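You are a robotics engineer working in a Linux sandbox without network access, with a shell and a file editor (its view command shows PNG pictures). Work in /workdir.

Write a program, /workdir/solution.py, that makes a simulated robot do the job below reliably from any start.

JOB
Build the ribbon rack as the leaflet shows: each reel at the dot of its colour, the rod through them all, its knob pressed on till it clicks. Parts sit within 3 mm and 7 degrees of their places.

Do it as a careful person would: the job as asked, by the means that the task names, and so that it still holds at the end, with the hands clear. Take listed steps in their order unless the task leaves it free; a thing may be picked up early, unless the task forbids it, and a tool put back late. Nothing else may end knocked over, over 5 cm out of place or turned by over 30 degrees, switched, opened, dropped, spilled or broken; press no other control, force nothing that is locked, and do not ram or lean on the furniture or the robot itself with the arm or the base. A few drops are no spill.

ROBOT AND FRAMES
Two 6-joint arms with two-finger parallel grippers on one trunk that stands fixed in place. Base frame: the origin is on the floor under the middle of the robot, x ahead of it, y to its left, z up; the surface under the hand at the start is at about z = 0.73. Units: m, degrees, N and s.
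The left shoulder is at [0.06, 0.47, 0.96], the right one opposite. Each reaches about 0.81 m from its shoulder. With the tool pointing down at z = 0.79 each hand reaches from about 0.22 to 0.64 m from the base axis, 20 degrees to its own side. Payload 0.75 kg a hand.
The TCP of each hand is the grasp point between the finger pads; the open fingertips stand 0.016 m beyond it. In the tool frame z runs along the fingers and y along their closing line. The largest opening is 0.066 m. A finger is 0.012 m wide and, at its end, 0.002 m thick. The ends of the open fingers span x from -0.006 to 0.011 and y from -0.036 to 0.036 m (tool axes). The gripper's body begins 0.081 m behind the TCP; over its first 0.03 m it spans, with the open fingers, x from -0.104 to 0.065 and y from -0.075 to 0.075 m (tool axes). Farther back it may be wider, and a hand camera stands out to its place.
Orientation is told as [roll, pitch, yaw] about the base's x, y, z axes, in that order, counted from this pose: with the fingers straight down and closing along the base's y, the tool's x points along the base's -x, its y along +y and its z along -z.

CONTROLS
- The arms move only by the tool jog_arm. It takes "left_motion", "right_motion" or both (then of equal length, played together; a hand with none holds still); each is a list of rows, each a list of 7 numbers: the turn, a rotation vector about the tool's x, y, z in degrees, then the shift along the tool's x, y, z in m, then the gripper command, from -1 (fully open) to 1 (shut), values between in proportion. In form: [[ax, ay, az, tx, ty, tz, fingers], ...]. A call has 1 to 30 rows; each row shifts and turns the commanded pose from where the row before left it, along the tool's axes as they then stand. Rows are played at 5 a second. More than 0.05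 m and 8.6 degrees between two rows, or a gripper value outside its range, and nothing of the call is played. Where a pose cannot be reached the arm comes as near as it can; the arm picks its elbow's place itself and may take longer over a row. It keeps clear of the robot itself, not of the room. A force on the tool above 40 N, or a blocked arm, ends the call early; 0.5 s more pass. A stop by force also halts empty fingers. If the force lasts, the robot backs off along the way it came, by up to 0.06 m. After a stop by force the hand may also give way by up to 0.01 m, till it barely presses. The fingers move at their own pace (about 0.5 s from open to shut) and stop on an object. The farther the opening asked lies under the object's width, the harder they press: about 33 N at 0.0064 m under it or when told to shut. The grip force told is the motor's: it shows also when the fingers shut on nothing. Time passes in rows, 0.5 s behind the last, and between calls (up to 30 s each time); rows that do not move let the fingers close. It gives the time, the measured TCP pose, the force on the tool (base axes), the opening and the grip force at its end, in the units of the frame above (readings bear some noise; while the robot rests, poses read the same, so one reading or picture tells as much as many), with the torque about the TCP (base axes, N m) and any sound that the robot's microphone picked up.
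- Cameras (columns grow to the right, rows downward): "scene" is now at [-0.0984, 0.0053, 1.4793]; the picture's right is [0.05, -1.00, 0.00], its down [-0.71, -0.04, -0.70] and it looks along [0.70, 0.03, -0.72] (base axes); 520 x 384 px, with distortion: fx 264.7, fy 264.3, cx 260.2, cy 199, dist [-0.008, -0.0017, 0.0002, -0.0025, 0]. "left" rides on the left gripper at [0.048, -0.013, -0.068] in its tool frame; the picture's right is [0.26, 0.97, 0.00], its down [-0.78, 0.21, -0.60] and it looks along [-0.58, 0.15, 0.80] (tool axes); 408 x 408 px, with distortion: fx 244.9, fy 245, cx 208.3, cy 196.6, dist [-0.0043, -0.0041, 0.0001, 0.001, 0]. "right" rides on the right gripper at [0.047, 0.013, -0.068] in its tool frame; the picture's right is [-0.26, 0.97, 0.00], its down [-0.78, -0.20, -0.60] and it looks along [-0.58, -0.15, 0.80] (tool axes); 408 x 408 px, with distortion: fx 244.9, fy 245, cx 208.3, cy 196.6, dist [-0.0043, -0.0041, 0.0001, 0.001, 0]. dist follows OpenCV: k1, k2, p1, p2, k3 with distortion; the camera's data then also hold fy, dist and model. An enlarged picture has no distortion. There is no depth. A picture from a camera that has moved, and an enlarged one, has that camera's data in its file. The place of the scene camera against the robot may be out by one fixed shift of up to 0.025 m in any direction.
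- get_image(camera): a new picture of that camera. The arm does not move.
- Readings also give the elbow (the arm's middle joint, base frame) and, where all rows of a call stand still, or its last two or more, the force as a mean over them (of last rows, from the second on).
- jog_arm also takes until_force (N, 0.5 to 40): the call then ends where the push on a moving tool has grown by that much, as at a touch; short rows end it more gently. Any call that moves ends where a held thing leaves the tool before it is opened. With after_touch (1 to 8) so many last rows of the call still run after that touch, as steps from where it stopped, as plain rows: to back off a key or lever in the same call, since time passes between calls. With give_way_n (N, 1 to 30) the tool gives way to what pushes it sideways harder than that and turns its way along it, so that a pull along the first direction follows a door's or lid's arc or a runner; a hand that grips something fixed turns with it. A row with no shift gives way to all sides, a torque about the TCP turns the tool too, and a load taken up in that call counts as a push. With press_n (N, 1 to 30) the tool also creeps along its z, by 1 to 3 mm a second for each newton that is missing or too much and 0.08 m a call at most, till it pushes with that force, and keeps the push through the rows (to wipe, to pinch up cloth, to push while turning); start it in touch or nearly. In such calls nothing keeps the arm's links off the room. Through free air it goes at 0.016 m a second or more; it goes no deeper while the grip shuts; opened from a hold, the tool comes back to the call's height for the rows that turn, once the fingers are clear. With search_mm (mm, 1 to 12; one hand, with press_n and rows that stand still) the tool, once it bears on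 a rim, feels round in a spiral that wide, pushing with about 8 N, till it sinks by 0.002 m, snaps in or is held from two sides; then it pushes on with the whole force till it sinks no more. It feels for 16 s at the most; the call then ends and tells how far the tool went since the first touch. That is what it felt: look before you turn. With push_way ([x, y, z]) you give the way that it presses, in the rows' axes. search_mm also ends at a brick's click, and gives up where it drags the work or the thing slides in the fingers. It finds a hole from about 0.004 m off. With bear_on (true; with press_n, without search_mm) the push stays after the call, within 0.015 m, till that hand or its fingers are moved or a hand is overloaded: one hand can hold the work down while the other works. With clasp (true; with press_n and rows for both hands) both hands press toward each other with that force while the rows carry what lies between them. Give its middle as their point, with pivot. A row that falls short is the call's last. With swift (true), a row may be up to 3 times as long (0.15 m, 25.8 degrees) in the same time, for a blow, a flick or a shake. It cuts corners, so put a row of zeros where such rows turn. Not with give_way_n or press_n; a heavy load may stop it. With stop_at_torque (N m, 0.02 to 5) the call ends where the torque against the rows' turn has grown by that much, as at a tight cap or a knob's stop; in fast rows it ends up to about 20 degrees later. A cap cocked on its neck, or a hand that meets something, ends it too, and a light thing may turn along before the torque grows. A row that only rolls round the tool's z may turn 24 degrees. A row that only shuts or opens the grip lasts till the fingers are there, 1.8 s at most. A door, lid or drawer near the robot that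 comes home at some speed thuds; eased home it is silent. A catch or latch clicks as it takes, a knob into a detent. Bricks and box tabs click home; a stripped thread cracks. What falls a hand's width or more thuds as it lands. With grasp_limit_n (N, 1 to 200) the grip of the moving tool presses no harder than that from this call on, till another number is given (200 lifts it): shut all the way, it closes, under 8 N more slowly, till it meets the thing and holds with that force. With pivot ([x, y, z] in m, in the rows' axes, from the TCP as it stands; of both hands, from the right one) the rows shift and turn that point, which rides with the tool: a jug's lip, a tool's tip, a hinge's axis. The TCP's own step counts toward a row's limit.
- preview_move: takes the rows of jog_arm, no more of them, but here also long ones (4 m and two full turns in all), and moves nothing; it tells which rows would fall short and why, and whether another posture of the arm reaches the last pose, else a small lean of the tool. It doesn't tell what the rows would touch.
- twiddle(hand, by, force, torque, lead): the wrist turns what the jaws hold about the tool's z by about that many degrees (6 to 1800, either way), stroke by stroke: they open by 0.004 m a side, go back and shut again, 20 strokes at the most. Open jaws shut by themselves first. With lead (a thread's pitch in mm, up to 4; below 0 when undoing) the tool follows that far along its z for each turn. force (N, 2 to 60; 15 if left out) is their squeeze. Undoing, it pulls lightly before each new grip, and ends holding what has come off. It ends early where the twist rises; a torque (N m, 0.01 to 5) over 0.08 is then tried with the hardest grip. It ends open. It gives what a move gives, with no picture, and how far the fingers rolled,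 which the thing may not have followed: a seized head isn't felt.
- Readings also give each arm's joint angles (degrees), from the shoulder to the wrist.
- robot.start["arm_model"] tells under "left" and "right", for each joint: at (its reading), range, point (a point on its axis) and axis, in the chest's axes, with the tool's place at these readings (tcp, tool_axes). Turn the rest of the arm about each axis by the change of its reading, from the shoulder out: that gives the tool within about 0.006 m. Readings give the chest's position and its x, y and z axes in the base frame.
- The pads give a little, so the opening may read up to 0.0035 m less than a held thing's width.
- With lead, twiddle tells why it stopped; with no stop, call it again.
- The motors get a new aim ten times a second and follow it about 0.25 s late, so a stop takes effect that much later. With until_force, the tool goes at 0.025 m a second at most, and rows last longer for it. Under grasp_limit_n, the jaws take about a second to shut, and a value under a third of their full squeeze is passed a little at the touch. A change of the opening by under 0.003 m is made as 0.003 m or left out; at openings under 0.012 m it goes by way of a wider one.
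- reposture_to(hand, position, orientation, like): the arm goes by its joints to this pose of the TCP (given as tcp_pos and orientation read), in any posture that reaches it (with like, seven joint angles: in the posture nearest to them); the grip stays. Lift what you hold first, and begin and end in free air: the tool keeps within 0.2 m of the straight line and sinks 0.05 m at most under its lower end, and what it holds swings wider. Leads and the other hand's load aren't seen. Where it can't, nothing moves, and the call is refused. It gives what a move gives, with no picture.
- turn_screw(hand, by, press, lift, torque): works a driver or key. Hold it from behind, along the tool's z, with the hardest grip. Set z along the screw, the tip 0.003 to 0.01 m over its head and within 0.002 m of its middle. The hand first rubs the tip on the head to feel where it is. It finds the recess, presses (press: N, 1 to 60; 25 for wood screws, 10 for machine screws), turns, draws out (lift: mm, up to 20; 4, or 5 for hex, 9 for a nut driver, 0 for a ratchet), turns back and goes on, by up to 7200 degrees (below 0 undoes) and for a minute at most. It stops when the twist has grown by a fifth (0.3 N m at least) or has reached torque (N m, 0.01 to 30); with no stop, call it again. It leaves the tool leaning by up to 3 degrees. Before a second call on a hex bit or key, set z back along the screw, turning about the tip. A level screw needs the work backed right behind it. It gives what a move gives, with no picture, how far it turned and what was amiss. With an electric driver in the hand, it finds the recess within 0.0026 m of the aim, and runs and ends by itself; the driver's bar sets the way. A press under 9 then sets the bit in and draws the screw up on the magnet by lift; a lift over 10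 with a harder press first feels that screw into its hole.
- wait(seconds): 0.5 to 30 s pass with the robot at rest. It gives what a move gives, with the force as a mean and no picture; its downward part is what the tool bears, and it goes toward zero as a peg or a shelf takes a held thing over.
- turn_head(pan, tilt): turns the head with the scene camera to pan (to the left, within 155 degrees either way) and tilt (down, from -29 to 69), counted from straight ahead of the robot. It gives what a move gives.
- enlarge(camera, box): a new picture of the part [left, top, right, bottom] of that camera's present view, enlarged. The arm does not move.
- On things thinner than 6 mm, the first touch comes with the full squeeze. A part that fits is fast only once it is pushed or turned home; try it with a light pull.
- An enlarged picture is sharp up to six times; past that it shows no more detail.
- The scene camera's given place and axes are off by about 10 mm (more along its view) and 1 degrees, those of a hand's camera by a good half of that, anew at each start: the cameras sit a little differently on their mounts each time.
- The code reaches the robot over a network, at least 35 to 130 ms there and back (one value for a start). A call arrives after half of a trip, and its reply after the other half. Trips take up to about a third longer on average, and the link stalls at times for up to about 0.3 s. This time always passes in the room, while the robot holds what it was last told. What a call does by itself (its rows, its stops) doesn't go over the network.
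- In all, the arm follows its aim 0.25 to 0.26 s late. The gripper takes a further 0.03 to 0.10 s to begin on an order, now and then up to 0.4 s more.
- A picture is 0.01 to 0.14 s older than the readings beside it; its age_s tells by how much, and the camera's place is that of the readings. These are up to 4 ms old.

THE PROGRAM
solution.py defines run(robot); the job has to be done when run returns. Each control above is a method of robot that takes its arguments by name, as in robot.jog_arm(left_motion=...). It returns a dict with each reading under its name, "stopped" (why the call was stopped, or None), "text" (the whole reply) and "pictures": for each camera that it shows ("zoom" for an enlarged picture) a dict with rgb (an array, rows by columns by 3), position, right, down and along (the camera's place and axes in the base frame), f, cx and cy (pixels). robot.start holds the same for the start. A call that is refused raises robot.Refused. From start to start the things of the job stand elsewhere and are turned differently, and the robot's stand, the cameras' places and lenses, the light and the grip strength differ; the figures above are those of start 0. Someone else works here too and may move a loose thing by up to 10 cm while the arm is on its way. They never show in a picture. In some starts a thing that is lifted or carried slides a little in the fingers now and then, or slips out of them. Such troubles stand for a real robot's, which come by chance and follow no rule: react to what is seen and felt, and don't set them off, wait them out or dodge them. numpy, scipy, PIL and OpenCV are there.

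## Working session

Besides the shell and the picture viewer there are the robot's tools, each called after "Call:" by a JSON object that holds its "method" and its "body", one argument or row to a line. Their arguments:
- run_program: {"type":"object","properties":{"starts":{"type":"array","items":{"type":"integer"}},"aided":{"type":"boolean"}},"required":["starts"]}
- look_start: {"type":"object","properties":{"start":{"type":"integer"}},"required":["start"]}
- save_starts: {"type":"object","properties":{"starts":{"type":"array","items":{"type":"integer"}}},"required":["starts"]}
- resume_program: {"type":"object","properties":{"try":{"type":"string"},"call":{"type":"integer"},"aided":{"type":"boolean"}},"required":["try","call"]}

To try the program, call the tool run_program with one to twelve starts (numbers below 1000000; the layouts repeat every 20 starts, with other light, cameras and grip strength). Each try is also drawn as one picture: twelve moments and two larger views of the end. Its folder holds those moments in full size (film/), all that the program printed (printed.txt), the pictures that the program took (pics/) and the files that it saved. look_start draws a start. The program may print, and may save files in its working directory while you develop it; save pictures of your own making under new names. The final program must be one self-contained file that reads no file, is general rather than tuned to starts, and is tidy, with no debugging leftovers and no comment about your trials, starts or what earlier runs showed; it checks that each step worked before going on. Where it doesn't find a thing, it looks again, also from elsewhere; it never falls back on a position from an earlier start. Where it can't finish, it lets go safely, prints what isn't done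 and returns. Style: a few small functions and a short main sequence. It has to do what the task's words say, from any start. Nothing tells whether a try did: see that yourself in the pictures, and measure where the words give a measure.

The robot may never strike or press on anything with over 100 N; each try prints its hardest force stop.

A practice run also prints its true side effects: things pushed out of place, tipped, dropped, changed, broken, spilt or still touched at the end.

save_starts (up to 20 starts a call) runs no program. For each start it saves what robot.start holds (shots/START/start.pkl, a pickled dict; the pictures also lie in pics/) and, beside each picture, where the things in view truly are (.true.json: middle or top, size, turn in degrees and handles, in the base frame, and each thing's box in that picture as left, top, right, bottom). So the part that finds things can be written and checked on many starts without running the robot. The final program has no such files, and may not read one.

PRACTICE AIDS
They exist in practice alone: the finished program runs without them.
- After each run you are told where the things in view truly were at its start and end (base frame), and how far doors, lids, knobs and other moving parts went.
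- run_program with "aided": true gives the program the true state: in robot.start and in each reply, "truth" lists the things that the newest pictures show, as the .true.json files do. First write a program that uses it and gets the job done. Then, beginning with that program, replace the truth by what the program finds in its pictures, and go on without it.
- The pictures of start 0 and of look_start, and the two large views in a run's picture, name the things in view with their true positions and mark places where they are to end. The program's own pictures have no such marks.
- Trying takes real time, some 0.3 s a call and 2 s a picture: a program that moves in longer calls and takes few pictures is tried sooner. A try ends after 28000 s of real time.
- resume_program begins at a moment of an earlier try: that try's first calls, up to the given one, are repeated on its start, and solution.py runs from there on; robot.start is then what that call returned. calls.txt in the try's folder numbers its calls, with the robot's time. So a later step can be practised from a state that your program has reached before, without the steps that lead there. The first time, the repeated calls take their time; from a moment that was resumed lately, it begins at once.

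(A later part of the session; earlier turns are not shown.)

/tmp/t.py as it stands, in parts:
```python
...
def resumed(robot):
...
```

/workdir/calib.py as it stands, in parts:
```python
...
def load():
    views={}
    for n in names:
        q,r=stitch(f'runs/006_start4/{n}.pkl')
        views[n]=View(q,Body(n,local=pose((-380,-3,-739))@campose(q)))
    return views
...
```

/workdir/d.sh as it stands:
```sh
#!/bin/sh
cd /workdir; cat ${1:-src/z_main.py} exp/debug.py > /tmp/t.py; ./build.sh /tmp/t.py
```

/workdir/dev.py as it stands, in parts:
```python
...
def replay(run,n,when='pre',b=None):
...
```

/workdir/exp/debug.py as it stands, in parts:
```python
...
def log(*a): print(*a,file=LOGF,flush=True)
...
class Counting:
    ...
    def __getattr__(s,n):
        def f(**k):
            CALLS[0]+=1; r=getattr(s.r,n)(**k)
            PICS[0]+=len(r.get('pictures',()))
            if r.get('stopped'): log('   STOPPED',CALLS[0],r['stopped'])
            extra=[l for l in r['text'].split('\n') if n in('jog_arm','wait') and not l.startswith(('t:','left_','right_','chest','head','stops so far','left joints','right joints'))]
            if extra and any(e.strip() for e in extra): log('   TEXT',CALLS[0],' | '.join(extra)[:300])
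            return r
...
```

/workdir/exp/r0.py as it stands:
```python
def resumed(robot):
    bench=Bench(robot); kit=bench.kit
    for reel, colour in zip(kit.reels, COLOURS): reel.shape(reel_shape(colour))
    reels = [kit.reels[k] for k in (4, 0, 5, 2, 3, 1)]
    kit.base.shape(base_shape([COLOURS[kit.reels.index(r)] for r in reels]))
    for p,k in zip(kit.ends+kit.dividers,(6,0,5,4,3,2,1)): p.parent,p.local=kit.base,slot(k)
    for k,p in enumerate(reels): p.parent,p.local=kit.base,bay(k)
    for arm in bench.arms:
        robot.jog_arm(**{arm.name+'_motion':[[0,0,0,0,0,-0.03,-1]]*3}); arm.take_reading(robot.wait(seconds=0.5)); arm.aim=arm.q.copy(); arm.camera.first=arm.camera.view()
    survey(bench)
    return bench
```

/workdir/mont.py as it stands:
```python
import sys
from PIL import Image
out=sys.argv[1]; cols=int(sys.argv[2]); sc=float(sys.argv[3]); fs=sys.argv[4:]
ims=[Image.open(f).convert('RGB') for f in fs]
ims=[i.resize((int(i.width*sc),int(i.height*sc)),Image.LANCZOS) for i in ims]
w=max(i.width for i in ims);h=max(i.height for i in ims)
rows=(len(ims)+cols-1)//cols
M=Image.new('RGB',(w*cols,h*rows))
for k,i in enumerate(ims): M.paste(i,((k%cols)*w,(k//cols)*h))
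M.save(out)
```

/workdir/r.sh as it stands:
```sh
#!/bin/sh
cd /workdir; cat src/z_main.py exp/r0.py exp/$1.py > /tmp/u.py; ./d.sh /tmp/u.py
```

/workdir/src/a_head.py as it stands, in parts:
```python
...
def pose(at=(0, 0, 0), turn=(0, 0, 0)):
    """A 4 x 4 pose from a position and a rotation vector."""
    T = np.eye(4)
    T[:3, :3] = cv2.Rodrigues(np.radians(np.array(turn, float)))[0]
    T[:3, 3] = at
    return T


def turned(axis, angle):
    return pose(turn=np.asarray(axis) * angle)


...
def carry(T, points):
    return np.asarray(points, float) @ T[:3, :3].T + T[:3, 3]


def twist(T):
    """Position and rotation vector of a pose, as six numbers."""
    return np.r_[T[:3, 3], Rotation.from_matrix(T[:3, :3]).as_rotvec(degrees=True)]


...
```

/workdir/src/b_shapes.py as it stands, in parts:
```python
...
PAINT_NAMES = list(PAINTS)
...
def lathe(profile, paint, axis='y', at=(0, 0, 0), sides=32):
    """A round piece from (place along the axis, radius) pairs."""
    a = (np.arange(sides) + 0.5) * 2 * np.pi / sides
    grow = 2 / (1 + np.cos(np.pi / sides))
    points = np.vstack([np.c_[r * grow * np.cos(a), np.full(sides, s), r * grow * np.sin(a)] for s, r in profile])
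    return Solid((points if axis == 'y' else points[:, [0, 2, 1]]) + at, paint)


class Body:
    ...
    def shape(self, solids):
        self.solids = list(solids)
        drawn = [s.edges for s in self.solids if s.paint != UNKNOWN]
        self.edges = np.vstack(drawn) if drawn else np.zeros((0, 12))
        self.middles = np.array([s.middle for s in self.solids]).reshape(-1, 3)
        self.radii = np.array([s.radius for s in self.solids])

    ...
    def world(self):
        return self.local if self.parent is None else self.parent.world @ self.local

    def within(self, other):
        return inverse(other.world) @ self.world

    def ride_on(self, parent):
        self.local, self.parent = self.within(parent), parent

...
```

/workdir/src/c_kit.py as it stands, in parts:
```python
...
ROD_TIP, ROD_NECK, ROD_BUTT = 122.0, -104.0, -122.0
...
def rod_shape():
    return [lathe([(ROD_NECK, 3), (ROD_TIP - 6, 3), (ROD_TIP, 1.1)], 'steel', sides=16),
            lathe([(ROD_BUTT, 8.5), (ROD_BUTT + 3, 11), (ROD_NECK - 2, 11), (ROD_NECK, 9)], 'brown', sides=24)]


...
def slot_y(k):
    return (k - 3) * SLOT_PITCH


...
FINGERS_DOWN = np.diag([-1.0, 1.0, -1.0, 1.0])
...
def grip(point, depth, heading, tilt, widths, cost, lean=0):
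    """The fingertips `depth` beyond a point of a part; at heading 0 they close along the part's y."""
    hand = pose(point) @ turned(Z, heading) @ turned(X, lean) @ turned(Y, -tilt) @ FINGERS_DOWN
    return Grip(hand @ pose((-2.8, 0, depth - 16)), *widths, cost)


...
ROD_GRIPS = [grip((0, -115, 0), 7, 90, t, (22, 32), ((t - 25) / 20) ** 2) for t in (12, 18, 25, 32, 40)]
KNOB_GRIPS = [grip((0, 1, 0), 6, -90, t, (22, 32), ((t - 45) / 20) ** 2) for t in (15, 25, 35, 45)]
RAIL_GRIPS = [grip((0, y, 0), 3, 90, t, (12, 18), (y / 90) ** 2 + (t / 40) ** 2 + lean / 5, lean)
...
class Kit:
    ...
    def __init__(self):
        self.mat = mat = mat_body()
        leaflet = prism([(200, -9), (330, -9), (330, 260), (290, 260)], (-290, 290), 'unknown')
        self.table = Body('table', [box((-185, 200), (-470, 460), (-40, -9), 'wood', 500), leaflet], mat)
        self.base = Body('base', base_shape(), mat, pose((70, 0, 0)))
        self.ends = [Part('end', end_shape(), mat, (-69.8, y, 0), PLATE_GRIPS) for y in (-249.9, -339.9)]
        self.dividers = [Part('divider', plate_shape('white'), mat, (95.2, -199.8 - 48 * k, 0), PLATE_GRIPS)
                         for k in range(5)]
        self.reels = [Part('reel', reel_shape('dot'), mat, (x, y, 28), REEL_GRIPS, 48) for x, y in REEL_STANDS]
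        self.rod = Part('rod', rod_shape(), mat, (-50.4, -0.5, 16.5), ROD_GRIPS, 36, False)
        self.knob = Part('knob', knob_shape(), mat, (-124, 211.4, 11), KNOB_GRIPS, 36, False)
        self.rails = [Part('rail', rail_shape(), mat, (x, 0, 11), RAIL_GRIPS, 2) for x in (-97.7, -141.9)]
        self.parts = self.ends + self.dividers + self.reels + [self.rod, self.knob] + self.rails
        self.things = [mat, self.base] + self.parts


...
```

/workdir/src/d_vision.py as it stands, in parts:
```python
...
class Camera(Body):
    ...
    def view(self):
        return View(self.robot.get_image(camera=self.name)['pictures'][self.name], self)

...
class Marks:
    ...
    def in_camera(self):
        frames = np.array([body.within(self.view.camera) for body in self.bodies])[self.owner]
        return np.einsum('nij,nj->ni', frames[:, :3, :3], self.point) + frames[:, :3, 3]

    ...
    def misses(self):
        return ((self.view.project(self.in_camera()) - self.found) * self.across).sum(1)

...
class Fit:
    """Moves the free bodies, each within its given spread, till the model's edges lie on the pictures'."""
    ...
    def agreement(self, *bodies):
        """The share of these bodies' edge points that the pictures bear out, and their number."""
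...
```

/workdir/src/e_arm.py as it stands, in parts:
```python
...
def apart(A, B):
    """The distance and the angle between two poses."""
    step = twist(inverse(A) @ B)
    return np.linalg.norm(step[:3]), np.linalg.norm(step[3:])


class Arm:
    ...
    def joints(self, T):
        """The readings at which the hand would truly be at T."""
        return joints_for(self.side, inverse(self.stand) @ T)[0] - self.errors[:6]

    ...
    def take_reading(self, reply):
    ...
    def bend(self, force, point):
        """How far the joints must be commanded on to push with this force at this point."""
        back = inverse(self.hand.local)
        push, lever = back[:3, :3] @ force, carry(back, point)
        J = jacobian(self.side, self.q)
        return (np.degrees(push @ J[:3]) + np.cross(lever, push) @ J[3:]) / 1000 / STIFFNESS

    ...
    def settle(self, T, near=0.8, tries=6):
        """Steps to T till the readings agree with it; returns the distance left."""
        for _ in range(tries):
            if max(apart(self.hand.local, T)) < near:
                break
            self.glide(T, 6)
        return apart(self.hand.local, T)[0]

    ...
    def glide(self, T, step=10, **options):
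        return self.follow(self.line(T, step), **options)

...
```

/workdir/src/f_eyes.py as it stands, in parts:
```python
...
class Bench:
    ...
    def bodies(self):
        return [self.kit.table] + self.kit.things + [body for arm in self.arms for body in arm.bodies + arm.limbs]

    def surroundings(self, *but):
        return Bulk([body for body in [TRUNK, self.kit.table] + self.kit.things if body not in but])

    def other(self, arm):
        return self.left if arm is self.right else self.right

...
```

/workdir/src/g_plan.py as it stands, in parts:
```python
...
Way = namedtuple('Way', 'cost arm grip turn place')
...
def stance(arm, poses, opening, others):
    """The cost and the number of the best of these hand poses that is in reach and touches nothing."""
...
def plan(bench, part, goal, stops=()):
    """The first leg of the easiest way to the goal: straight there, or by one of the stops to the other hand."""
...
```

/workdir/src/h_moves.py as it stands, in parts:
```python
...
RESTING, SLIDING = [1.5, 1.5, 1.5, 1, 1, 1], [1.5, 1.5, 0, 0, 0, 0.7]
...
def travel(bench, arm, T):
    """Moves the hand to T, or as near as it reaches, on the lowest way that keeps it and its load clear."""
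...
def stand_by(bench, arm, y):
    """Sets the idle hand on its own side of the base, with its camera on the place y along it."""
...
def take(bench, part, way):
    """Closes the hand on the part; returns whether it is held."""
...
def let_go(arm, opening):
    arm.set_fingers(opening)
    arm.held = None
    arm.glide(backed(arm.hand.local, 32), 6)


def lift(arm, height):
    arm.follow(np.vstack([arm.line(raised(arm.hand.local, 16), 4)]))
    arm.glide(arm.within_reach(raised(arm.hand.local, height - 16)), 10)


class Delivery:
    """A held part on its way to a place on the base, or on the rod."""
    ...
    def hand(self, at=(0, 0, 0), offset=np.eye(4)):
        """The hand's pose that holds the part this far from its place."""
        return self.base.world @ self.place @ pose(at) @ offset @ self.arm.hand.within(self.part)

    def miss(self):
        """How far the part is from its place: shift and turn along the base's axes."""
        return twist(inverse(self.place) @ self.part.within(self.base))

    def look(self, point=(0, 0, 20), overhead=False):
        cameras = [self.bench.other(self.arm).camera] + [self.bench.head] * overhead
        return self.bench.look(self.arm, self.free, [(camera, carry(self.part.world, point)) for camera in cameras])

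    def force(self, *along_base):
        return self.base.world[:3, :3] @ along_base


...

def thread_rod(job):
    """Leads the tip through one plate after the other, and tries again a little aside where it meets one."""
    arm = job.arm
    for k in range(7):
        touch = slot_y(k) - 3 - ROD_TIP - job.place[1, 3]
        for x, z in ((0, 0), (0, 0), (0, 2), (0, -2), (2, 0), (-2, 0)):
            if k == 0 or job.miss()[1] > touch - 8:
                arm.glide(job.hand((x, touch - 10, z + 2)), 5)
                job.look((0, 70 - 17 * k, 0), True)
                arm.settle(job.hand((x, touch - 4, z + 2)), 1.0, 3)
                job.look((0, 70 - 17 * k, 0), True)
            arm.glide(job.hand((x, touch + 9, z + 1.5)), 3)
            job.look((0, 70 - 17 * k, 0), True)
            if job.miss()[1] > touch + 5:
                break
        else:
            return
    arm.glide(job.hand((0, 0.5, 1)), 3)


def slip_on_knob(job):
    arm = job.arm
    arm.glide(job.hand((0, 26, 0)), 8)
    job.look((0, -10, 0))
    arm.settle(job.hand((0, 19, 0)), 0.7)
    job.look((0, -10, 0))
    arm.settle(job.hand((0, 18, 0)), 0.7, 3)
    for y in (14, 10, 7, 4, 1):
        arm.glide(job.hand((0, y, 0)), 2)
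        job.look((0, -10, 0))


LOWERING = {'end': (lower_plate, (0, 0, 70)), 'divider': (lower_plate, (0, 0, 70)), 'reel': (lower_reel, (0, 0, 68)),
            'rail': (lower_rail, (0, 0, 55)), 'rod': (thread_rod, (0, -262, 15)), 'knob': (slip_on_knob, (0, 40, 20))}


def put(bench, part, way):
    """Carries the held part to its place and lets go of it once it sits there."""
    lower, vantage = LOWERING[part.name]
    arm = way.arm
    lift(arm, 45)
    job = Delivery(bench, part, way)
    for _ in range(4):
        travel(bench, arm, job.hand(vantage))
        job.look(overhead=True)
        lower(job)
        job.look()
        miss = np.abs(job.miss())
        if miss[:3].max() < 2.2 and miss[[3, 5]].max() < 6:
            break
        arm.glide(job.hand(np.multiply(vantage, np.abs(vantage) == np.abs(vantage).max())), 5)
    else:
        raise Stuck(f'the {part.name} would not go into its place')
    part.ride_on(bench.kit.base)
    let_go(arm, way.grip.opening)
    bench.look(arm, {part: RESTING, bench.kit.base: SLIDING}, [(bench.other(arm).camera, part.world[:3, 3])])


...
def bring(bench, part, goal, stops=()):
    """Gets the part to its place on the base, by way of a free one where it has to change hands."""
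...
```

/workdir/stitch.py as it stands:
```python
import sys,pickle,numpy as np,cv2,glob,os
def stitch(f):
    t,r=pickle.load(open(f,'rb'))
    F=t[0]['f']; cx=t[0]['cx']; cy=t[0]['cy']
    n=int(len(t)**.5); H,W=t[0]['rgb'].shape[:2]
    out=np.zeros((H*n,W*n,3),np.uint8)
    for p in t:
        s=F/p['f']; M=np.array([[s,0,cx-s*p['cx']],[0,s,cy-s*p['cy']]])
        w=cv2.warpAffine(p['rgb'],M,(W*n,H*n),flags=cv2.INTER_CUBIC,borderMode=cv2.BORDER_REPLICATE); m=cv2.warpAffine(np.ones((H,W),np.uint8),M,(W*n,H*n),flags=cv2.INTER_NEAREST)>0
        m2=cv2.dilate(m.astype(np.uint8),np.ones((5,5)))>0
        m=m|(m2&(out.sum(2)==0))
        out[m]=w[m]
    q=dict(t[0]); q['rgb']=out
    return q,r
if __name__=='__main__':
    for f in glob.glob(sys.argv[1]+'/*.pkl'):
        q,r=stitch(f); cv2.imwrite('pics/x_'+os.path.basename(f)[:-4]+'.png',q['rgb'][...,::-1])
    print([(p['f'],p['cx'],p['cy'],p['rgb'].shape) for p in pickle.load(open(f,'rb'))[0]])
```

View /workdir/start0/pics/000_scene.png

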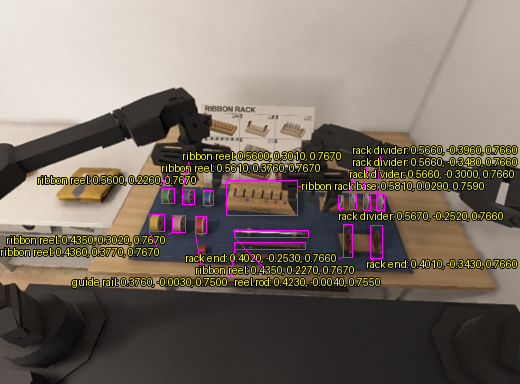

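```bash
cd /workdir; cat runs/021_start2/log.txt | cut -c1-220 | tail -14; ls runs/021_start2/pics | tail -6; python3 - <<'E'
import json
j=json.load(open('/workdir/shots/2/pics/000_scene.true.json'))
for t in (j if isinstance(j,list) else j['things']): print(t)
E
```

```text
plan c23 22s rod cost 1.3 right tilt 25 at [  -0.0 -116.3    9.3] -> y -1
  s007 c25 stand_by l 0.83 | hand 1.5/0.3 | base 0.9/0.1 (0.98 227)
  s008 c27 take r 0.78 | hand 2.1/0.4 | rod 0.2/0.4 (0.92 95) | base 0.3/0.1 (0.93 165)
  s009 c29 take r 0.77 | hand 0.2/0.1 | rod 0.3/0.1 (0.94 80) | base 0.3/0.1 (0.89 122)
  s010 c33 take r 0.78 | hand 0.5/0.1 | rod 1.3/0.2 (0.70 63) | base 0.4/0.1 (0.97 58)
take c33 33s True open 20.5 grip err [ 0.9  0.5  0.3  0.2  0.5 -0.1]
  s011 c37 run l 0.83 | hand 1.7/0.2
  s012 c41 run r 0.86 | hand 1.4/0.4 | grasp 0.8/0.6 (0.57 365) | base 0.2/0.2 (0.94 202) miss [   2.5 -261.3   16.8    0.7    0.3    0.2]
  s013 c45 run r 0.82 | hand 0.3/0.1 | grasp 1.2/0.1 (0.65 371) | base 0.3/0.0 (0.88 266) miss [  -0.9 -241.3    2.6    0.3   -0.0    0.2]
  s014 c49 run r 0.83 | hand 0.3/0.1 | grasp 0.3/0.4 (0.65 359) | base 0.2/0.2 (0.75 304) miss [  -1.6 -234.0    1.2    0.3   -0.4    0.0]
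  s015 c53 run r 0.81 | hand 0.4/0.0 | grasp 0.4/0.3 (0.66 349) | base 0.1/0.0 (0.77 323) miss [   0.0 -229.4    2.3    0.0   -0.3   -0.2]
  s016 c56 run r 0.80 | hand 0.5/0.0 | grasp 0.2/0.1 (0.64 355) | base 0.0/0.0 (0.79 323) miss [   0.1 -228.8    2.4    0.0   -0.4   -0.1]
  s017 c60 run r 0.79 | hand 0.5/0.1 | grasp 0.4/0.2 (0.59 349) | base 0.1/0.0 (0.76 362) miss [   0.8 -217.8    2.7   -0.1   -0.3   -0.1]
  s018 c62 run r 0.76 | hand 0.1/0.1
665_right.json
665_right.png
666_zoom.json
666_zoom.png
667_zoom.json
667_zoom.png
{'name': 'ribbon rack base', 'centre': [0.479, -0.001, 0.759], 'size': [0.25, 0.124, 0.04], 'yaw': -89.0, 'tilt': 0, 'foot_top_z': [0.739, 0.778], 'box': [246, 159, 313, 193]}
{'name': 'rack end', 'centre': [0.359, -0.253, 0.766], 'size': [0.006, 0.116, 0.054], 'yaw': -89.0, 'tilt': 0, 'foot_top_z': [0.739, 0.793], 'box': [344, 194, 352, 223]}
{'name': 'rack end', 'centre': [0.361, -0.343, 0.766], 'size': [0.006, 0.116, 0.054], 'yaw': -89.0, 'tilt': 0, 'foot_top_z': [0.739, 0.793], 'box': [369, 196, 379, 226]}
{'name': 'rack divider', 'centre': [0.523, -0.2, 0.766], 'size': [0.006, 0.044, 0.054], 'yaw': -89.0, 'tilt': 0, 'foot_top_z': [0.739, 0.793], 'box': [328, 162, 334, 178]}
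{'name': 'rack divider', 'centre': [0.524, -0.248, 0.766], 'size': [0.006, 0.044, 0.054], 'yaw': -89.0, 'tilt': 0, 'foot_top_z': [0.739, 0.793], 'box': [340, 164, 346, 178]}
{'name': 'rack divider', 'centre': [0.525, -0.296, 0.766], 'size': [0.006, 0.044, 0.054], 'yaw': -89.0, 'tilt': 0, 'foot_top_z': [0.739, 0.793], 'box': [352, 165, 359, 179]}
{'name': 'rack divider', 'centre': [0.526, -0.344, 0.766], 'size': [0.006, 0.044, 0.054], 'yaw': -89.0, 'tilt': 0, 'foot_top_z': [0.739, 0.793], 'box': [365, 166, 372, 181]}
{'name': 'rack divider', 'centre': [0.527, -0.392, 0.766], 'size': [0.006, 0.044, 0.054], 'yaw': -89.0, 'tilt': 0, 'foot_top_z': [0.739, 0.793], 'box': [377, 166, 385, 182]}
{'name': 'ribbon reel', 'centre': [0.377, 0.302, 0.767], 'size': [0.056, 0.056, 0.024], 'yaw': 1.0, 'tilt': 90, 'foot_top_z': [0.738, 0.796], 'box': [189, 178, 201, 194]}
{'name': 'ribbon reel', 'centre': [0.504, 0.23, 0.767], 'size': [0.056, 0.056, 0.024], 'yaw': 1.0, 'tilt': 90, 'foot_top_z': [0.738, 0.796], 'box': [217, 155, 227, 170]}
{'name': 'ribbon reel', 'centre': [0.376, 0.377, 0.767], 'size': [0.056, 0.056, 0.024], 'yaw': 1.0, 'tilt': 90, 'foot_top_z': [0.738, 0.796], 'box': [169, 177, 182, 192]}
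{'name': 'ribbon reel', 'centre': [0.501, 0.38, 0.767], 'size': [0.056, 0.056, 0.024], 'yaw': 1.0, 'tilt': 90, 'foot_top_z': [0.738, 0.796], 'box': [179, 153, 190, 167]}
{'name': 'ribbon reel', 'centre': [0.379, 0.227, 0.767], 'size': [0.056, 0.056, 0.024], 'yaw': 1.0, 'tilt': 90, 'foot_top_z': [0.738, 0.796], 'box': [210, 180, 221, 196]}
{'name': 'ribbon reel', 'centre': [0.502, 0.305, 0.767], 'size': [0.056, 0.056, 0.024], 'yaw': 1.0, 'tilt': 90, 'foot_top_z': [0.738, 0.796], 'box': [198, 154, 208, 168]}
{'name': 'reel rod', 'centre': [0.373, -0.004, 0.755], 'size': [0.022, 0.022, 0.244], 'yaw': -179.0, 'tilt': 90, 'foot_top_z': [0.741, 0.768], 'box': [245, 194, 312, 203]}
{'name': 'guide rail', 'centre': [0.326, -0.004, 0.75], 'size': [0.228, 0.012, 0.008], 'yaw': -89.0, 'tilt': 0, 'foot_top_z': [0.746, 0.754], 'box': [245, 204, 309, 214]}
```

```bash
cd /workdir; python3 mont.py pics/m1.png 3 0.6 pics/x_rodhead.png pics/x_rodtip.png pics/x_knob1.png pics/x_knob2.png pics/o_rodhead.png pics/o_knob1.png; python3 -c "
from PIL import Image
print(Image.open('/workdir/pics/m1.png').size)"
```

```text
(1467, 978)
```

View /workdir/pics/m1.png

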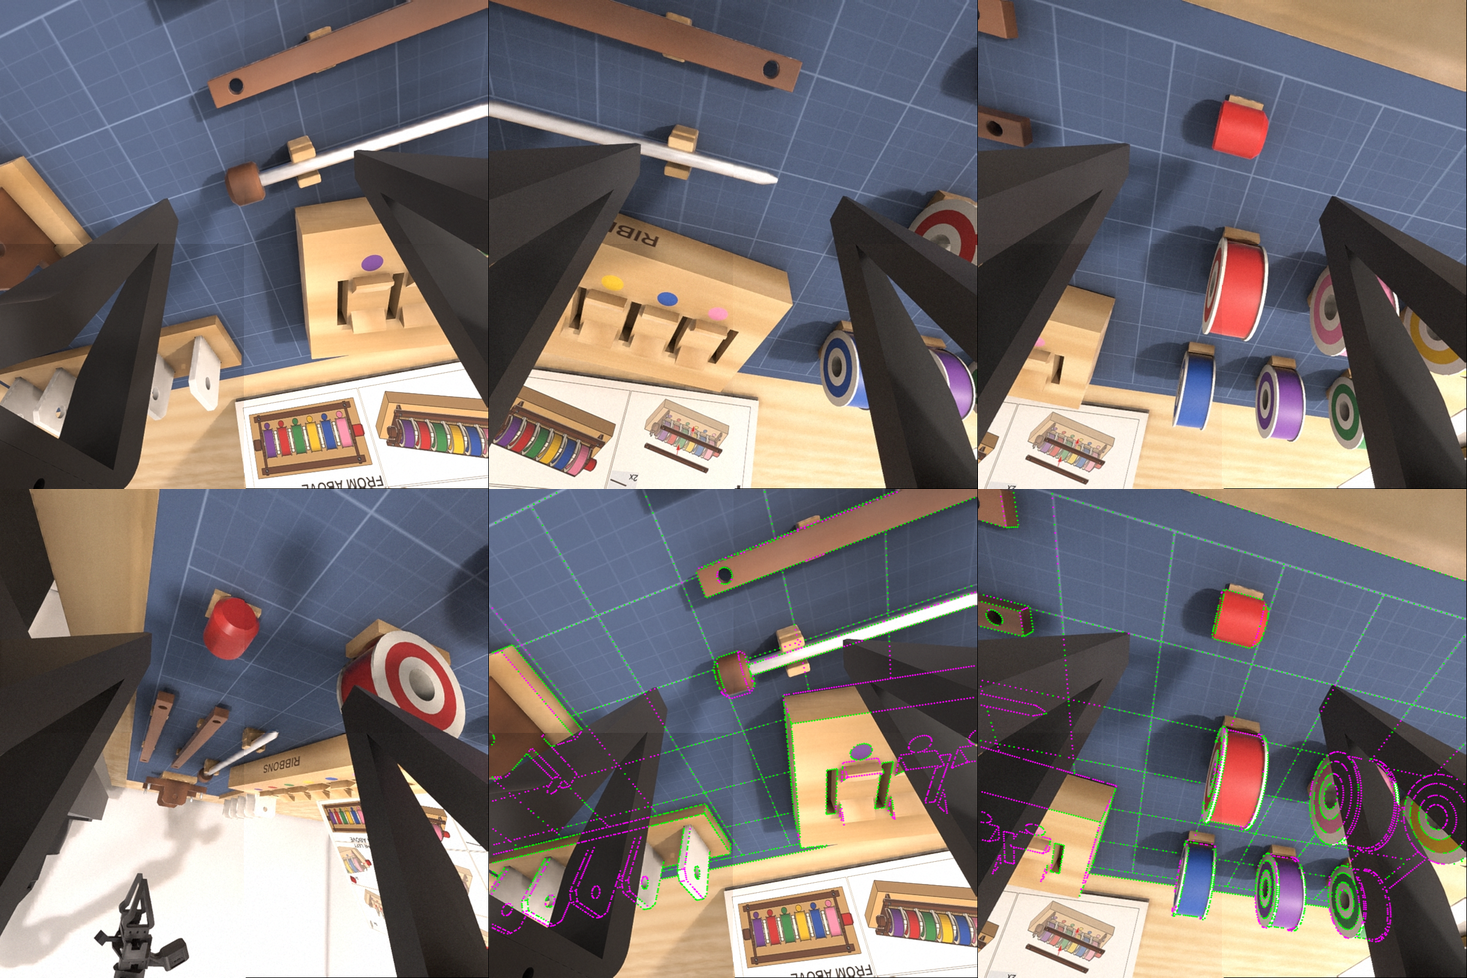

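```bash
cd /workdir; cat > t15.py <<'E'
from dev import *
def rs(r,tipr=1.1,tl=6):
    return [lathe([(ROD_NECK, r), (ROD_TIP - tl, r), (ROD_TIP, tipr)], 'steel', sides=16),
            lathe([(ROD_BUTT, 8.5), (ROD_BUTT + 3, 11), (ROD_NECK - 2, 11), (ROD_NECK, 9)], 'brown', sides=24)]
b=None
for n in (9,12,14,16):
  for r in (3,3.25,3.5,3.75,4):
    b,arm,free,s=replay('021',n,'post',b); rod=b.kit.rod; rod.shape(rs(r))
    fr={arm.hand:[1]*6,**free}
    for v in b.views[1:]: fr[v.camera.parent or v.camera]=[.5,.5,.5,.1,.1,.1]
    f=Fit(b.views,b.bodies,fr,b.kit.things,(7,4,3))
    out=[]
    for m in f.marks:
        mine=(m.owner==m.bodies.index(rod))&(m.weight>0.3)&(m.point[:,1]>-100)
        sg=np.where(m.sides[0]==PAINT_NAMES.index('steel'),1,-1)
        if mine.sum()>5: out.append('%s n%d %.2fmm'%(m.view.camera.name,mine.sum(),np.median((m.misses()*sg*m.in_camera()[:,2]/m.view.f)[mine])))
    print(n,r,'%.2f'%f.agreement(rod)[0],out,twist(rod.within(b.kit.base))[:3],carry(rod.within(b.kit.base),(0,122,0)))
E
python3 t15.py
```

```text
9 3 0.94 ['right n39 -0.45mm'] [-104.41   -0.5    16.05] [-104.13  121.5    16.6 ]
9 3.25 1.00 ['right n39 -0.27mm'] [-104.47   -0.49   15.96] [-104.29  121.5    16.4 ]
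9 3.5 1.00 ['right n40 -0.05mm'] [-104.59   -0.48   15.83] [-104.53  121.52   16.14]
9 3.75 1.00 ['right n41 0.09mm'] [-104.69   -0.45   15.67] [-104.72  121.55   15.86]
9 4 0.95 ['right n39 0.35mm'] [-104.68   -0.4    15.46] [-104.7  121.6   15.5]
12 3 0.58 ['right n42 -0.70mm', 'left n52 -0.01mm', 'scene n151 -0.20mm'] [   2.4  -262.49   74.72] [   2.2  -140.5    76.08]
12 3.25 0.63 ['right n41 -0.57mm', 'left n77 -0.03mm', 'scene n156 -0.03mm'] [   2.13 -262.73   74.81] [   1.88 -140.74   76.24]
12 3.5 0.73 ['right n44 -0.54mm', 'left n107 -0.31mm', 'scene n160 0.09mm'] [   1.85 -262.6    74.94] [   1.39 -140.62   76.62]
12 3.75 0.82 ['right n41 -0.32mm', 'left n105 -0.05mm', 'scene n159 0.07mm'] [   1.75 -262.33   74.6 ] [   1.32 -140.34   76.08]
12 4 0.73 ['right n42 -0.09mm', 'left n101 0.06mm', 'scene n156 0.14mm'] [   1.62 -262.52   74.4 ] [   1.34 -140.52   75.56]
14 3 0.66 ['right n27 -0.48mm', 'left n79 -0.02mm', 'scene n156 -0.26mm'] [  -1.61 -234.92   59.17] [  -1.71 -112.92   59.77]
14 3.25 0.66 ['right n37 -0.37mm', 'left n69 -0.01mm', 'scene n157 -0.01mm'] [  -1.85 -235.05   59.28] [  -2.05 -113.06   59.97]
14 3.5 0.72 ['right n38 -0.42mm', 'left n117 -0.11mm', 'scene n156 0.20mm'] [  -2.14 -235.01   59.41] [  -2.38 -113.01   60.31]
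14 3.75 0.86 ['right n38 -0.33mm', 'left n122 -0.17mm', 'scene n156 0.21mm'] [  -2.53 -234.82   59.43] [  -3.05 -112.82   60.55]
14 4 0.80 ['right n45 -0.14mm', 'left n121 0.05mm', 'scene n149 0.12mm'] [  -2.44 -234.94   58.84] [  -2.61 -112.94   59.18]
16 3 0.67 ['right n33 -0.51mm', 'left n59 -0.01mm', 'scene n162 -0.23mm'] [   0.08 -229.83   60.33] [   0.4  -107.83   60.43]
16 3.25 0.78 ['right n36 -0.45mm', 'left n62 -0.00mm', 'scene n161 -0.04mm'] [  -0.19 -229.51   60.4 ] [   0.01 -107.52   60.85]
16 3.5 0.68 ['right n42 -0.34mm', 'left n108 -0.05mm', 'scene n158 0.09mm'] [  -0.43 -229.98   60.39] [  -0.22 -107.98   60.57]
16 3.75 0.86 ['right n40 -0.32mm', 'left n118 -0.17mm', 'scene n161 0.08mm'] [  -0.9  -229.69   60.51] [  -1.1  -107.69   61.02]
16 4 0.80 ['right n37 -0.13mm', 'left n113 0.04mm', 'scene n150 0.06mm'] [  -0.78 -229.69   60.  ] [  -0.54 -107.69   59.93]
```

```bash
cd /workdir; python3 - <<'E'
import re
def sub(f,a,b):
    s=open(f).read(); assert s.count(a)==1,(f,a,s.count(a)); open(f,'w').write(s.replace(a,b))
sub('src/c_kit.py',"[(ROD_NECK, 3), (ROD_TIP - 6, 3), (ROD_TIP, 1.1)]","[(ROD_NECK, 3.7), (ROD_TIP - 6, 3.7), (ROD_TIP, 1.4)]")
sub('src/c_kit.py',"(-50.4, -0.5, 16.5)","(-50.4, -0.5, 16)")
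sub('src/c_kit.py',"KNOB_GRIPS = [grip((0, 1, 0), 6, -90, t, (22, 32), ((t - 45) / 20) ** 2) for t in (15, 25, 35, 45)]",
"BACKING_GRIPS = [grip((0, -116, 0), 5, 90, t, (22, 32), ((t - 65) / 20) ** 2) for t in (25, 35, 45, 55, 65)]\nKNOB_GRIPS = [grip((0, 1, 0), 3, -90, t, (22, 32), ((t - 45) / 20) ** 2) for t in (15, 25, 35, 40, 45)]")
E
cat > t16.py <<'E'
from dev import *
b,arm,free,s=replay('021',9,'post'); kit=b.kit
kit.rod.parent,kit.rod.local=kit.base,pose((0,-1,58.6))
w=plan(b,kit.knob,pose((0,116,58.6))); print(w.cost,w.arm.name,np.degrees(np.arccos(-w.grip.pose[2,2])))
for g in BACKING_GRIPS:
    c,k=stance(b.right,kit.rod.world@kit.rod.turns@g.pose,g.opening,b.surroundings(kit.rod)); print(np.degrees(np.arccos(-g.pose[2,2])),c,k, k is not None and b.right.joints(kit.rod.world@kit.rod.turns[k]@g.pose))
print(b.left.joints(kit.base.world@pose((0,116,58.6))@w.grip.pose))
kit.knob.parent,kit.knob.local=kit.base,pose((0,116,58.6))
for r,x in zip(kit.rails,(50,-50)):
    w=plan(b,r,pose((x,0,48))); print(w.cost,w.arm.name,np.degrees(np.arccos(-w.grip.pose[2,2])),w.grip.pose[:3,3])
E
python3 t16.py; grep -n "sound\|Sound" -r runs/01[0-9]*/log.txt runs/01*/printed.txt | head; grep TEXT runs/018_start2/log.txt | head -5
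```

```text
3.4406064644729555 left 35.0
25.000000000000004 0.4849620132429209 0 [ 32.03  39.11  84.23  29.56  47.   -77.2 ]
35.0 0.520217266654154 0 [ 28.69  38.64  89.39  46.58  44.19 -94.11]
45.0 0.5081396546470203 0 [  25.55   39.67   93.13   63.73   45.66 -111.49]
54.99999999999999 0.5107659193047465 0 [  22.76   42.12   95.42   78.12   50.85 -126.26]
65.0 0.6500864552549037 0 [  20.5    45.85   96.21   88.85   58.5  -137.3 ]
[ 30.66  38.92  88.43  46.18  42.79 -90.82]
5.1799090493558255 right 14.999999999999996 [ -0.   -75.66  13.28]
3.0341943027996052 right 14.999999999999996 [ -0.   -40.66  13.28]
   TEXT 1 left joints allow a turn about the tool's z of: [220.0, -120.0]
   TEXT 3 left joints allow a turn about the tool's z of: [180.0, -170.0]
   TEXT 5 left joints allow a turn about the tool's z of: [80.0, -270.0]
   TEXT 7 right joints allow a turn about the tool's z of: [130.0, -210.0]
   TEXT 9 right joints allow a turn about the tool's z of: [190.0, -160.0]
```

```bash
cd /workdir; python3 - <<'E'
def sub(f,a,b):
    s=open(f).read(); assert s.count(a)==1,(f,a,s.count(a)); open(f,'w').write(s.replace(a,b))
s=open('src/h_moves.py').read()
a=s.index('def thread_rod'); b=s.index('LOWERING = ')
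s=s[:a]+'''def thread_rod(job):
    """Leads the tip through one plate after the other, and tries again a little aside where it meets one."""
    bench, arm = job.bench, job.arm
    watcher = bench.other(arm)
    travel(bench, watcher, job.base.world @ pose((15, -10, 170)) @ turned(Z, -90) @ turned(Y, -5) @ FINGERS_DOWN)
    bench.look(watcher)
    for k in range(7):
        touch, middle = slot_y(k) - 3 - ROD_TIP - job.place[1, 3], (0, 90 - 25 * k, 0)
        if k == 2:
            stand_by(bench, watcher, -30)
        for x, z in ((0, 0), (0, 0), (0, 2), (0, -2), (2, 0), (-2, 0)):
            if k == 0 or job.miss()[1] > touch - 8:
                arm.glide(job.hand((x, touch - 10, z + 1.5)), 5)
                job.look(middle, True)
                arm.settle(job.hand((x, touch - 4, z + 1.5)), 1.0, 3)
                job.look(middle, True)
            arm.glide(job.hand((x, touch + 9, z + 1.5)), 3)
            job.look(middle, True)
            if job.miss()[1] > touch + 5:
                break
        else:
            return
    arm.glide(job.hand((0, 1, 1)), 3)


def move_both(bench, aims):
    """Leads both arms to these aims in the same call."""
    rows = {arm.name + '_motion': arm.rows(np.linspace(arm.aim, aim, 7)[1:]) for arm, aim in zip(bench.arms, aims)}
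    reply = bench.robot.jog_arm(**rows)
    for arm, aim in zip(bench.arms, aims):
        arm.take_reading(reply)
        arm.aim = arm.q.copy() if reply['stopped'] else aim
    return reply


def slip_on_knob(job):
    arm = job.arm
    arm.glide(job.hand((0, 26, 0)), 8)
    job.look((0, -10, 0))
    arm.settle(job.hand((0, 19, 0)), 0.7)
    job.look((0, -10, 0))
    arm.settle(job.hand((0, 18, 0)), 0.7, 3)
    for y in (14, 10, 7, 4, 1):
        arm.glide(job.hand((0, y, 0)), 2)
        job.look((0, -10, 0))


'''+s[b:]
s=s.replace("if miss[:3].max() < 2.2 and miss[[3, 5]].max() < 6:","if miss[1] < 2.2 and (part is bench.kit.rod or miss[:3].max() < 2.2 and miss[[3, 5]].max() < 6):")
open('src/h_moves.py','w').write(s)
s=open('exp/debug.py').read()
s=s.replace("'left joints','right joints'))]","'left joints','right joints'))and 'joints allow' not in l]")
open('exp/debug.py','w').write(s)
E
cat > exp/r3.py <<'E'
def run(robot):
    bench=resumed(robot); kit=bench.kit; rod,knob=kit.rod,kit.knob; L,R=bench.arms
    bring(bench,rod,pose((0,-1,58.6)))
    log('ROD DONE',CALLS[0])
    way=plan(bench,knob,pose((0,116,58.6)))
    take(bench,knob,way); lift(L,45)
    g=BACKING_GRIPS[-1]
    c,k=stance(R,rod.world@rod.turns@g.pose,g.opening,bench.surroundings(rod))
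    take(bench,rod,Way(0,R,g,rod.turns[k],None)); rod.ride_on(kit.base)
    job=Delivery(bench,knob,way); job.free[rod]=[1,1,1,.5,0,.5]
    travel(bench,L,job.hand((0,40,20))); job.look((0,-10,0),True)
    L.glide(job.hand((0,26,0)),8); job.look((0,-10,0),True)
    job.place=pose(carry(rod.within(kit.base),(0,117,0))); log('place',job.place[:3,3])
    L.settle(job.hand((0,19,0)),0.7); job.look((0,-10,0),True)
    L.settle(job.hand((0,18,0)),0.7,3)
    for y in (14,10,7,4,1):
        L.glide(job.hand((0,y,0)),2); job.look((0,-10,0),True); log('  y',y,'F',L.force,R.force,'rod',twist(rod.within(kit.base))[:3])
    log('SLIPPED',CALLS[0])
    rest=[a.aim.copy() for a in bench.arms]; H=[a.hand.local.copy() for a in bench.arms]
    for push in range(3,34,3):
        r=move_both(bench,[q+a.bend(job.force(0,-a.side*push,0),knob.world[:3,3]) for q,a in zip(rest,bench.arms)])
        log(' push',push,[kit.base.world[:3,:3].T@(a.hand.local[:3,3]-h[:3,3]) for a,h in zip(bench.arms,H)],['%.1f'%apart(a.hand.local,h)[1] for a,h in zip(bench.arms,H)],L.force,R.force,L.opening,R.opening,{k:v for k,v in r.items() if 'sound' in k or 'hear' in k})
        if 'click' in r['text'] or r['stopped']: log(r['text']); break
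        if push%9==0: job.look((0,-10,0),True)
    job.look((0,-10,0),True)
    move_both(bench,rest); job.look((0,-10,0),True)
    knob.ride_on(kit.base); let_go(L,32); let_go(R,32)
    bench.look(L,{knob:RESTING,kit.base:SLIDING},[(bench.head,knob.world[:3,3])]); bench.look(R,{rod:RESTING,kit.base:SLIDING},[(bench.head,rod.world[:3,3])])
    log('KNOB DONE',CALLS[0],twist(knob.within(kit.base)),twist(rod.within(kit.base)))
E
./r.sh r3
```

```text
(no output)
```

Call:
{"method": "resume_program", "body": {
  "try": "018_start2",
  "call": 552
}}

```text
start 2: the program ran to its end; ended at 891 s after 168 calls; force stops 0; side effects: none; picture: runs/022_start2/film.png
truly, at the start (base frame, m): ribbon rack base middle [0.479, -0.001, 0.759], turned -89.0 degrees; rack end middle [0.359, -0.253, 0.766], turned -89.0 degrees; rack end middle [0.361, -0.343, 0.766], turned -89.0 degrees; rack divider middle [0.523, -0.2, 0.766], turned -89.0 degrees; rack divider middle [0.524, -0.248, 0.766], turned -89.0 degrees; rack divider middle [0.525, -0.296, 0.766], turned -89.0 degrees; rack divider middle [0.526, -0.344, 0.766], turned -89.0 degrees; rack divider middle [0.527, -0.392, 0.766], turned -89.0 degrees; ribbon reel middle [0.377, 0.302, 0.767], turned 1.0 degrees; ribbon reel middle [0.504, 0.23, 0.767], turned 1.0 degrees; ribbon reel middle [0.376, 0.377, 0.767], turned 1.0 degrees; ribbon reel middle [0.501, 0.38, 0.767], turned 1.0 degrees; ribbon reel middle [0.379, 0.227, 0.767], turned 1.0 degrees; ribbon reel middle [0.502, 0.305, 0.767], turned 1.0 degrees; reel rod middle [0.373, -0.004, 0.755], turned -179.0 degrees; guide rail middle [0.326, -0.004, 0.75], turned -89.0 degrees
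truly, at the end (base frame, m): ribbon rack base middle [0.479, -0.001, 0.759], turned -89.0 degrees; rack end middle [0.477, 0.101, 0.786], turned -89.0 degrees; rack end middle [0.481, -0.102, 0.786], turned -89.0 degrees; rack divider middle [0.478, 0.067, 0.786], turned -89.0 degrees; rack divider middle [0.478, 0.033, 0.786], turned -89.0 degrees; rack divider middle [0.479, 0.0, 0.786], turned -89.0 degrees; rack divider middle [0.48, -0.034, 0.786], turned -89.0 degrees; rack divider middle [0.481, -0.068, 0.786], turned -89.0 degrees; ribbon reel middle [0.477, 0.082, 0.799], turned -179.0 degrees; ribbon reel middle [0.478, 0.052, 0.799], turned 1.0 degrees; ribbon reel middle [0.479, 0.016, 0.799], turned -179.0 degrees; ribbon reel middle [0.478, -0.018, 0.799], turned 1.0 degrees; ribbon reel middle [0.479, -0.053, 0.799], turned 1.0 degrees; ribbon reel middle [0.482, -0.085, 0.799], turned 1.0 degrees; reel rod middle [0.48, -0.003, 0.798], turned -179.0 degrees; guide rail middle [0.326, -0.004, 0.75], turned -89.0 degrees
```

```bash
cd /workdir; cut -c1-250 runs/022_start2/log.txt | tail -75
```

```text
  s014 c51 thread_rod r 0.84 | hand 0.1/0.1 | grasp 0.2/0.5 (0.78 360) | base 0.2/0.1 (0.78 308) miss [   1.2 -229.1    2.5    0.3    0.2   -0.8]
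  s015 c55 thread_rod r 0.77 | hand 0.3/0.1 | grasp 0.1/0.1 (0.80 334) | base 0.4/0.4 (0.82 373) miss [  -0.0 -216.0    1.5    0.2    0.1   -0.9]
  s016 c59 thread_rod r 0.79 | hand 0.5/0.1 | grasp 0.6/0.3 (0.81 348) | base 0.1/0.0 (0.83 408) miss [   1.2 -182.3    1.9   -0.3   -0.1   -0.4]
  s017 c61 stand_by l 0.88 | hand 0.8/0.2 | base 0.4/0.3 (0.99 187)
  s018 c65 thread_rod r 0.78 | hand 0.3/0.1 | grasp 0.3/0.8 (0.74 256) | base 0.1/0.0 (0.96 384) miss [  -1.0 -151.0    2.9    0.6    0.0    0.4]
  s019 c69 thread_rod r 0.79 | hand 0.3/0.1 | grasp 0.1/0.6 (0.72 221) | base 0.3/0.2 (0.81 383) miss [   0.1 -115.8    2.5    0.5   -0.0    0.4]
  s020 c73 thread_rod r 0.78 | hand 0.5/0.1 | grasp 0.2/1.1 (0.66 166) | base 0.1/0.0 (0.82 419) miss [ -0.1 -81.9   2.6   1.0  -0.3   0.5]
  s021 c77 thread_rod r 0.73 | hand 0.1/0.2 | grasp 0.3/0.7 (0.64 114) | base 0.1/0.0 (0.86 521) miss [  1.1 -46.2   2.8   0.7   0.1  -0.4]
  s022 c81 thread_rod r 0.70 | hand 0.3/0.3 | grasp 0.3/0.3 (0.61 64) | base 0.1/0.0 (0.86 561) miss [  0.6 -13.9   2.0   0.3  -0.2   0.1]
  s023 c84 put r 0.68 | hand 0.6/0.2 | grasp 0.4/0.4 (0.78 18) | base 0.3/0.0 (0.91 291) miss [0.3 0.0 1.5 0.4 0.3 0.0]
  s024 c88 put r 0.67 | hand 0.8/0.3 | rod 0.7/0.0 (0.13 15) | base 0.4/0.1 (0.99 366)
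put c88 188s rod at [ 0.6 -1.5 60.3  0.4  0.3  0.0] base [54.3  0.5 -0.1]
ROD DONE 88
plan c88 188s knob cost 3.5 left tilt 35 at [-0.0  6.2 12.3] -> y 116
  s025 c90 take l 0.89 | hand 1.2/0.4 | knob 0.3/0.2 (1.00 22) | base 0.1/0.1 (0.96 71)
  s026 c92 take l 0.89 | hand 0.6/0.1 | knob 0.4/0.3 (1.00 26) | base 0.3/0.0 (1.00 30)
  s027 c99 take l 0.83 | hand 0.5/0.1 | knob 0.5/0.4 (0.86 29) | base 0.1/0.0 (1.00 24)
take c99 198s True open 20.8 grip err [-0.2 -0.1 -0.1 -0.0 -0.2  0.4]
  s028 c103 take r 0.68 | hand 0.5/0.2 | rod 0.3/0.2 (0.00 0) | base 0.3/0.1 (0.89 83)
  s029 c105 take r 0.72 | hand 0.3/0.1 | rod 0.1/0.1 (0.00 0) | base 0.6/0.1 (0.98 47)
  s030 c109 take r 0.67 | hand 0.8/0.3 | rod 0.7/0.4 (0.36 11) | base 0.3/0.2 (0.26 19)
take c109 214s True open 20.5 grip err [ 0.1 -0.1 -0.3 -0.3  0.2 -0.3]
  s031 c113 run l 0.82 | hand 0.9/0.2 | grasp 0.4/0.4 (0.71 68) | base 0.4/0.1 (0.95 345) | rod 0.3/0.2 (0.65 17) miss [-3.6 42.6 14.3 -0.2  0.7 -0.1]
  s032 c117 run l 0.78 | hand 0.2/0.1 | grasp 0.1/0.2 (0.64 67) | base 0.1/0.0 (0.96 390) | rod 0.4/0.1 (0.41 17) miss [-1.1 26.0 -2.7 -0.1  0.4  0.2]
place [  0.1 116.3  60.9]
  s033 c125 run l 0.80 | hand 0.3/0.0 | grasp 0.0/0.1 (0.62 66) | base 0.0/0.0 (0.97 404) | rod 0.2/0.1 (0.35 17) miss [ 0.0 18.3 -0.0 -0.1  0.0  0.1]
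  s034 c129 run l 0.80 | hand 0.3/0.0 | grasp 0.0/0.1 (0.61 64) | base 0.0/0.0 (0.97 403) | rod 0.1/0.0 (0.39 18) miss [-0.8 14.8 -1.6  0.5  0.0 -0.3]
  y 14 F [-2.7  2.2  0.5] [-1.8 -1.1  1.2] rod [-0.1 -0.7 60.1]
  s035 c133 run l 0.81 | hand 0.3/0.1 | grasp 0.1/0.0 (0.58 65) | base 0.1/0.0 (0.96 412) | rod 0.1/0.1 (0.50 10) miss [ 0.1 11.2 -1.1  0.0  0.2  0.4]
  y 10 F [-1.0  1.0  0.7] [-1.8 -1.1  1.2] rod [-0.1 -0.7 60.1]
  s036 c137 run l 0.82 | hand 0.2/0.1 | grasp 0.0/0.0 (0.73 59) | base 0.0/0.0 (0.96 428) | rod 0.1/0.1 (0.45 11) miss [ 0.2  8.3 -0.2 -0.2 -0.0  0.2]
  y 7 F [-2.6  1.2  1.1] [-1.8 -1.1  1.2] rod [-0.1 -0.8 60.1]
  s037 c141 run l 0.81 | hand 0.3/0.1 | grasp 0.0/0.0 (0.73 66) | base 0.0/0.0 (0.97 436) | rod 0.1/0.0 (0.30 10) miss [ 0.1  3.8  0.2 -0.1  0.0 -0.1]
  y 4 F [-2.3  2.4  0.9] [-1.8 -1.1  1.2] rod [-0.0 -0.7 60.1]
  s038 c145 run l 0.80 | hand 0.5/0.1 | grasp 0.1/0.1 (0.65 65) | base 0.0/0.0 (0.95 433) | rod 0.3/0.1 (0.29 7) miss [ 1.7  3.0 -0.4  0.1 -0.2 -0.0]
  y 1 F [-4.0  2.8  0.9] [-1.8 -1.1  1.2] rod [ 0.2 -0.7 60.3]
SLIPPED 145
 push 3 [array([-0.0, -0.5, -0.3]), array([ 0.3,  1.1, -0.4])] ['0.9', '0.3'] [-3.4  9.7  0.6] [-3.5 -9.1  3.7] 21.1 20.5 {}
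 push 6 [array([ 0.5, -1.4,  0.2]), array([ 0.2, -0.0, -0.4])] ['1.4', '0.5'] [-3.3 16.1  2.0] [ -4.2 -16.3   3.3] 21.1 20.5 {}
 push 9 [array([ 0.7, -1.7,  0.6]), array([ 0.5, -0.7, -0.2])] ['2.5', '0.8'] [-3.1 19.4  1.2] [ -5.3 -19.3   3.2] 21.1 20.5 {}
  s039 c151 run l 0.73 | hand 0.6/0.1 | grasp 0.0/0.2 (0.71 62) | base 0.2/0.0 (0.93 437) | rod 0.2/0.1 (0.00 6) miss [ 2.2  0.5  0.6 -1.0  1.2  1.5]
 push 12 [array([ 0.6, -2.8,  0.4]), array([ 0.8, -1.0, -0.2])] ['3.5', '1.1'] [-4.1 26.1  1.4] [ -5.2 -24.4   2.5] 21.1 20.5 {}
   STOPPED 153 stopped in row 6 (left hand): the arm was blocked; the commanded pose is now the measured one
   TEXT 153 heard: snap | stopped in row 6 (left hand): the arm was blocked; the commanded pose is now the measured one
 push 15 [array([ 0.2, -5.6,  1.9]), array([ 0.8, -0.4,  0.1])] ['4.4', '1.3'] [-1.1  0.2  0.4] [-0.4 -0.5  0.5] 21.1 20.5 {'heard': 'snap'}
t: 879.4
left_tcp_pos: [0.476, 0.1193, 0.8107]
left_orientation: [1.4, -35.7, -93.2]
left_wrist_force: [-1.1, 0.2, 0.4]
left_ft_torque: [0.03, 0.0, -0.04]
left_opening: 0.0211
left_finger_force: 33.0
left_joint angles: [29.2, 39.9, 0.0, 86.8, 46.6, 44.9, -95.1]
left_elbow: [0.2681, 0.3541, 1.1519]
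right_tcp_pos: [0.4806, -0.1253, 0.8055]
right_orientation: [-0.5, -65.8, 92.6]
right_wrist_force: [-0.4, -0.5, 0.5]
right_ft_torque: [-0.03, 0.06, -0.04]
right_opening: 0.0205
right_finger_force: 32.8
right_joint angles: [20.9, 48.0, 0.0, 91.6, 87.3, 59.7, -135.1]
right_elbow: [0.3059, -0.376, 1.1158]
left joints allow a turn about the tool's z of: [80.0, -270.0]
right joints allow a turn about the tool's z of: [310.0, -40.0]
chest position: [0.0001, 0.0001, 0.9602]
chest axes: [[1.0, 0.0, 0.0], [0.0, 1.0, 0.0], [0.0, 0.0, 1.0]]
head pan, tilt: [6.1, 55.7]
heard: snap
stops so far: 1
stopped in row 6 (left hand): the arm was blocked; the commanded pose is now the measured one
  s040 c156 run l 0.71 | hand 0.9/0.1 | grasp 0.1/0.8 (0.56 43) | base 0.2/0.1 (0.92 442) | rod 0.1/0.0 (0.00 5) miss [ 1.7 -2.2  1.2 -1.3  2.3  2.1]
  s041 c160 run l 0.79 | hand 0.4/0.1 | grasp 0.2/0.6 (0.69 58) | base 0.0/0.0 (0.92 442) | rod 0.1/0.0 (0.33 6) miss [ 1.0 -0.8 -1.8 -0.1  0.5  0.0]
  s042 c166 run l 0.83 | hand 0.9/0.1 | knob 0.3/0.2 (0.80 71) | base 0.1/0.0 (0.96 407)
  s043 c168 run r 0.78 | hand 0.8/0.3 | rod 1.3/0.2 (0.91 23) | base 0.1/0.0 (0.95 420)
KNOB DONE 168 [  1.0 115.9  59.2  -0.3   0.5   0.0] [ 0.6 -1.9 60.2  0.4  0.2  0.3]
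```

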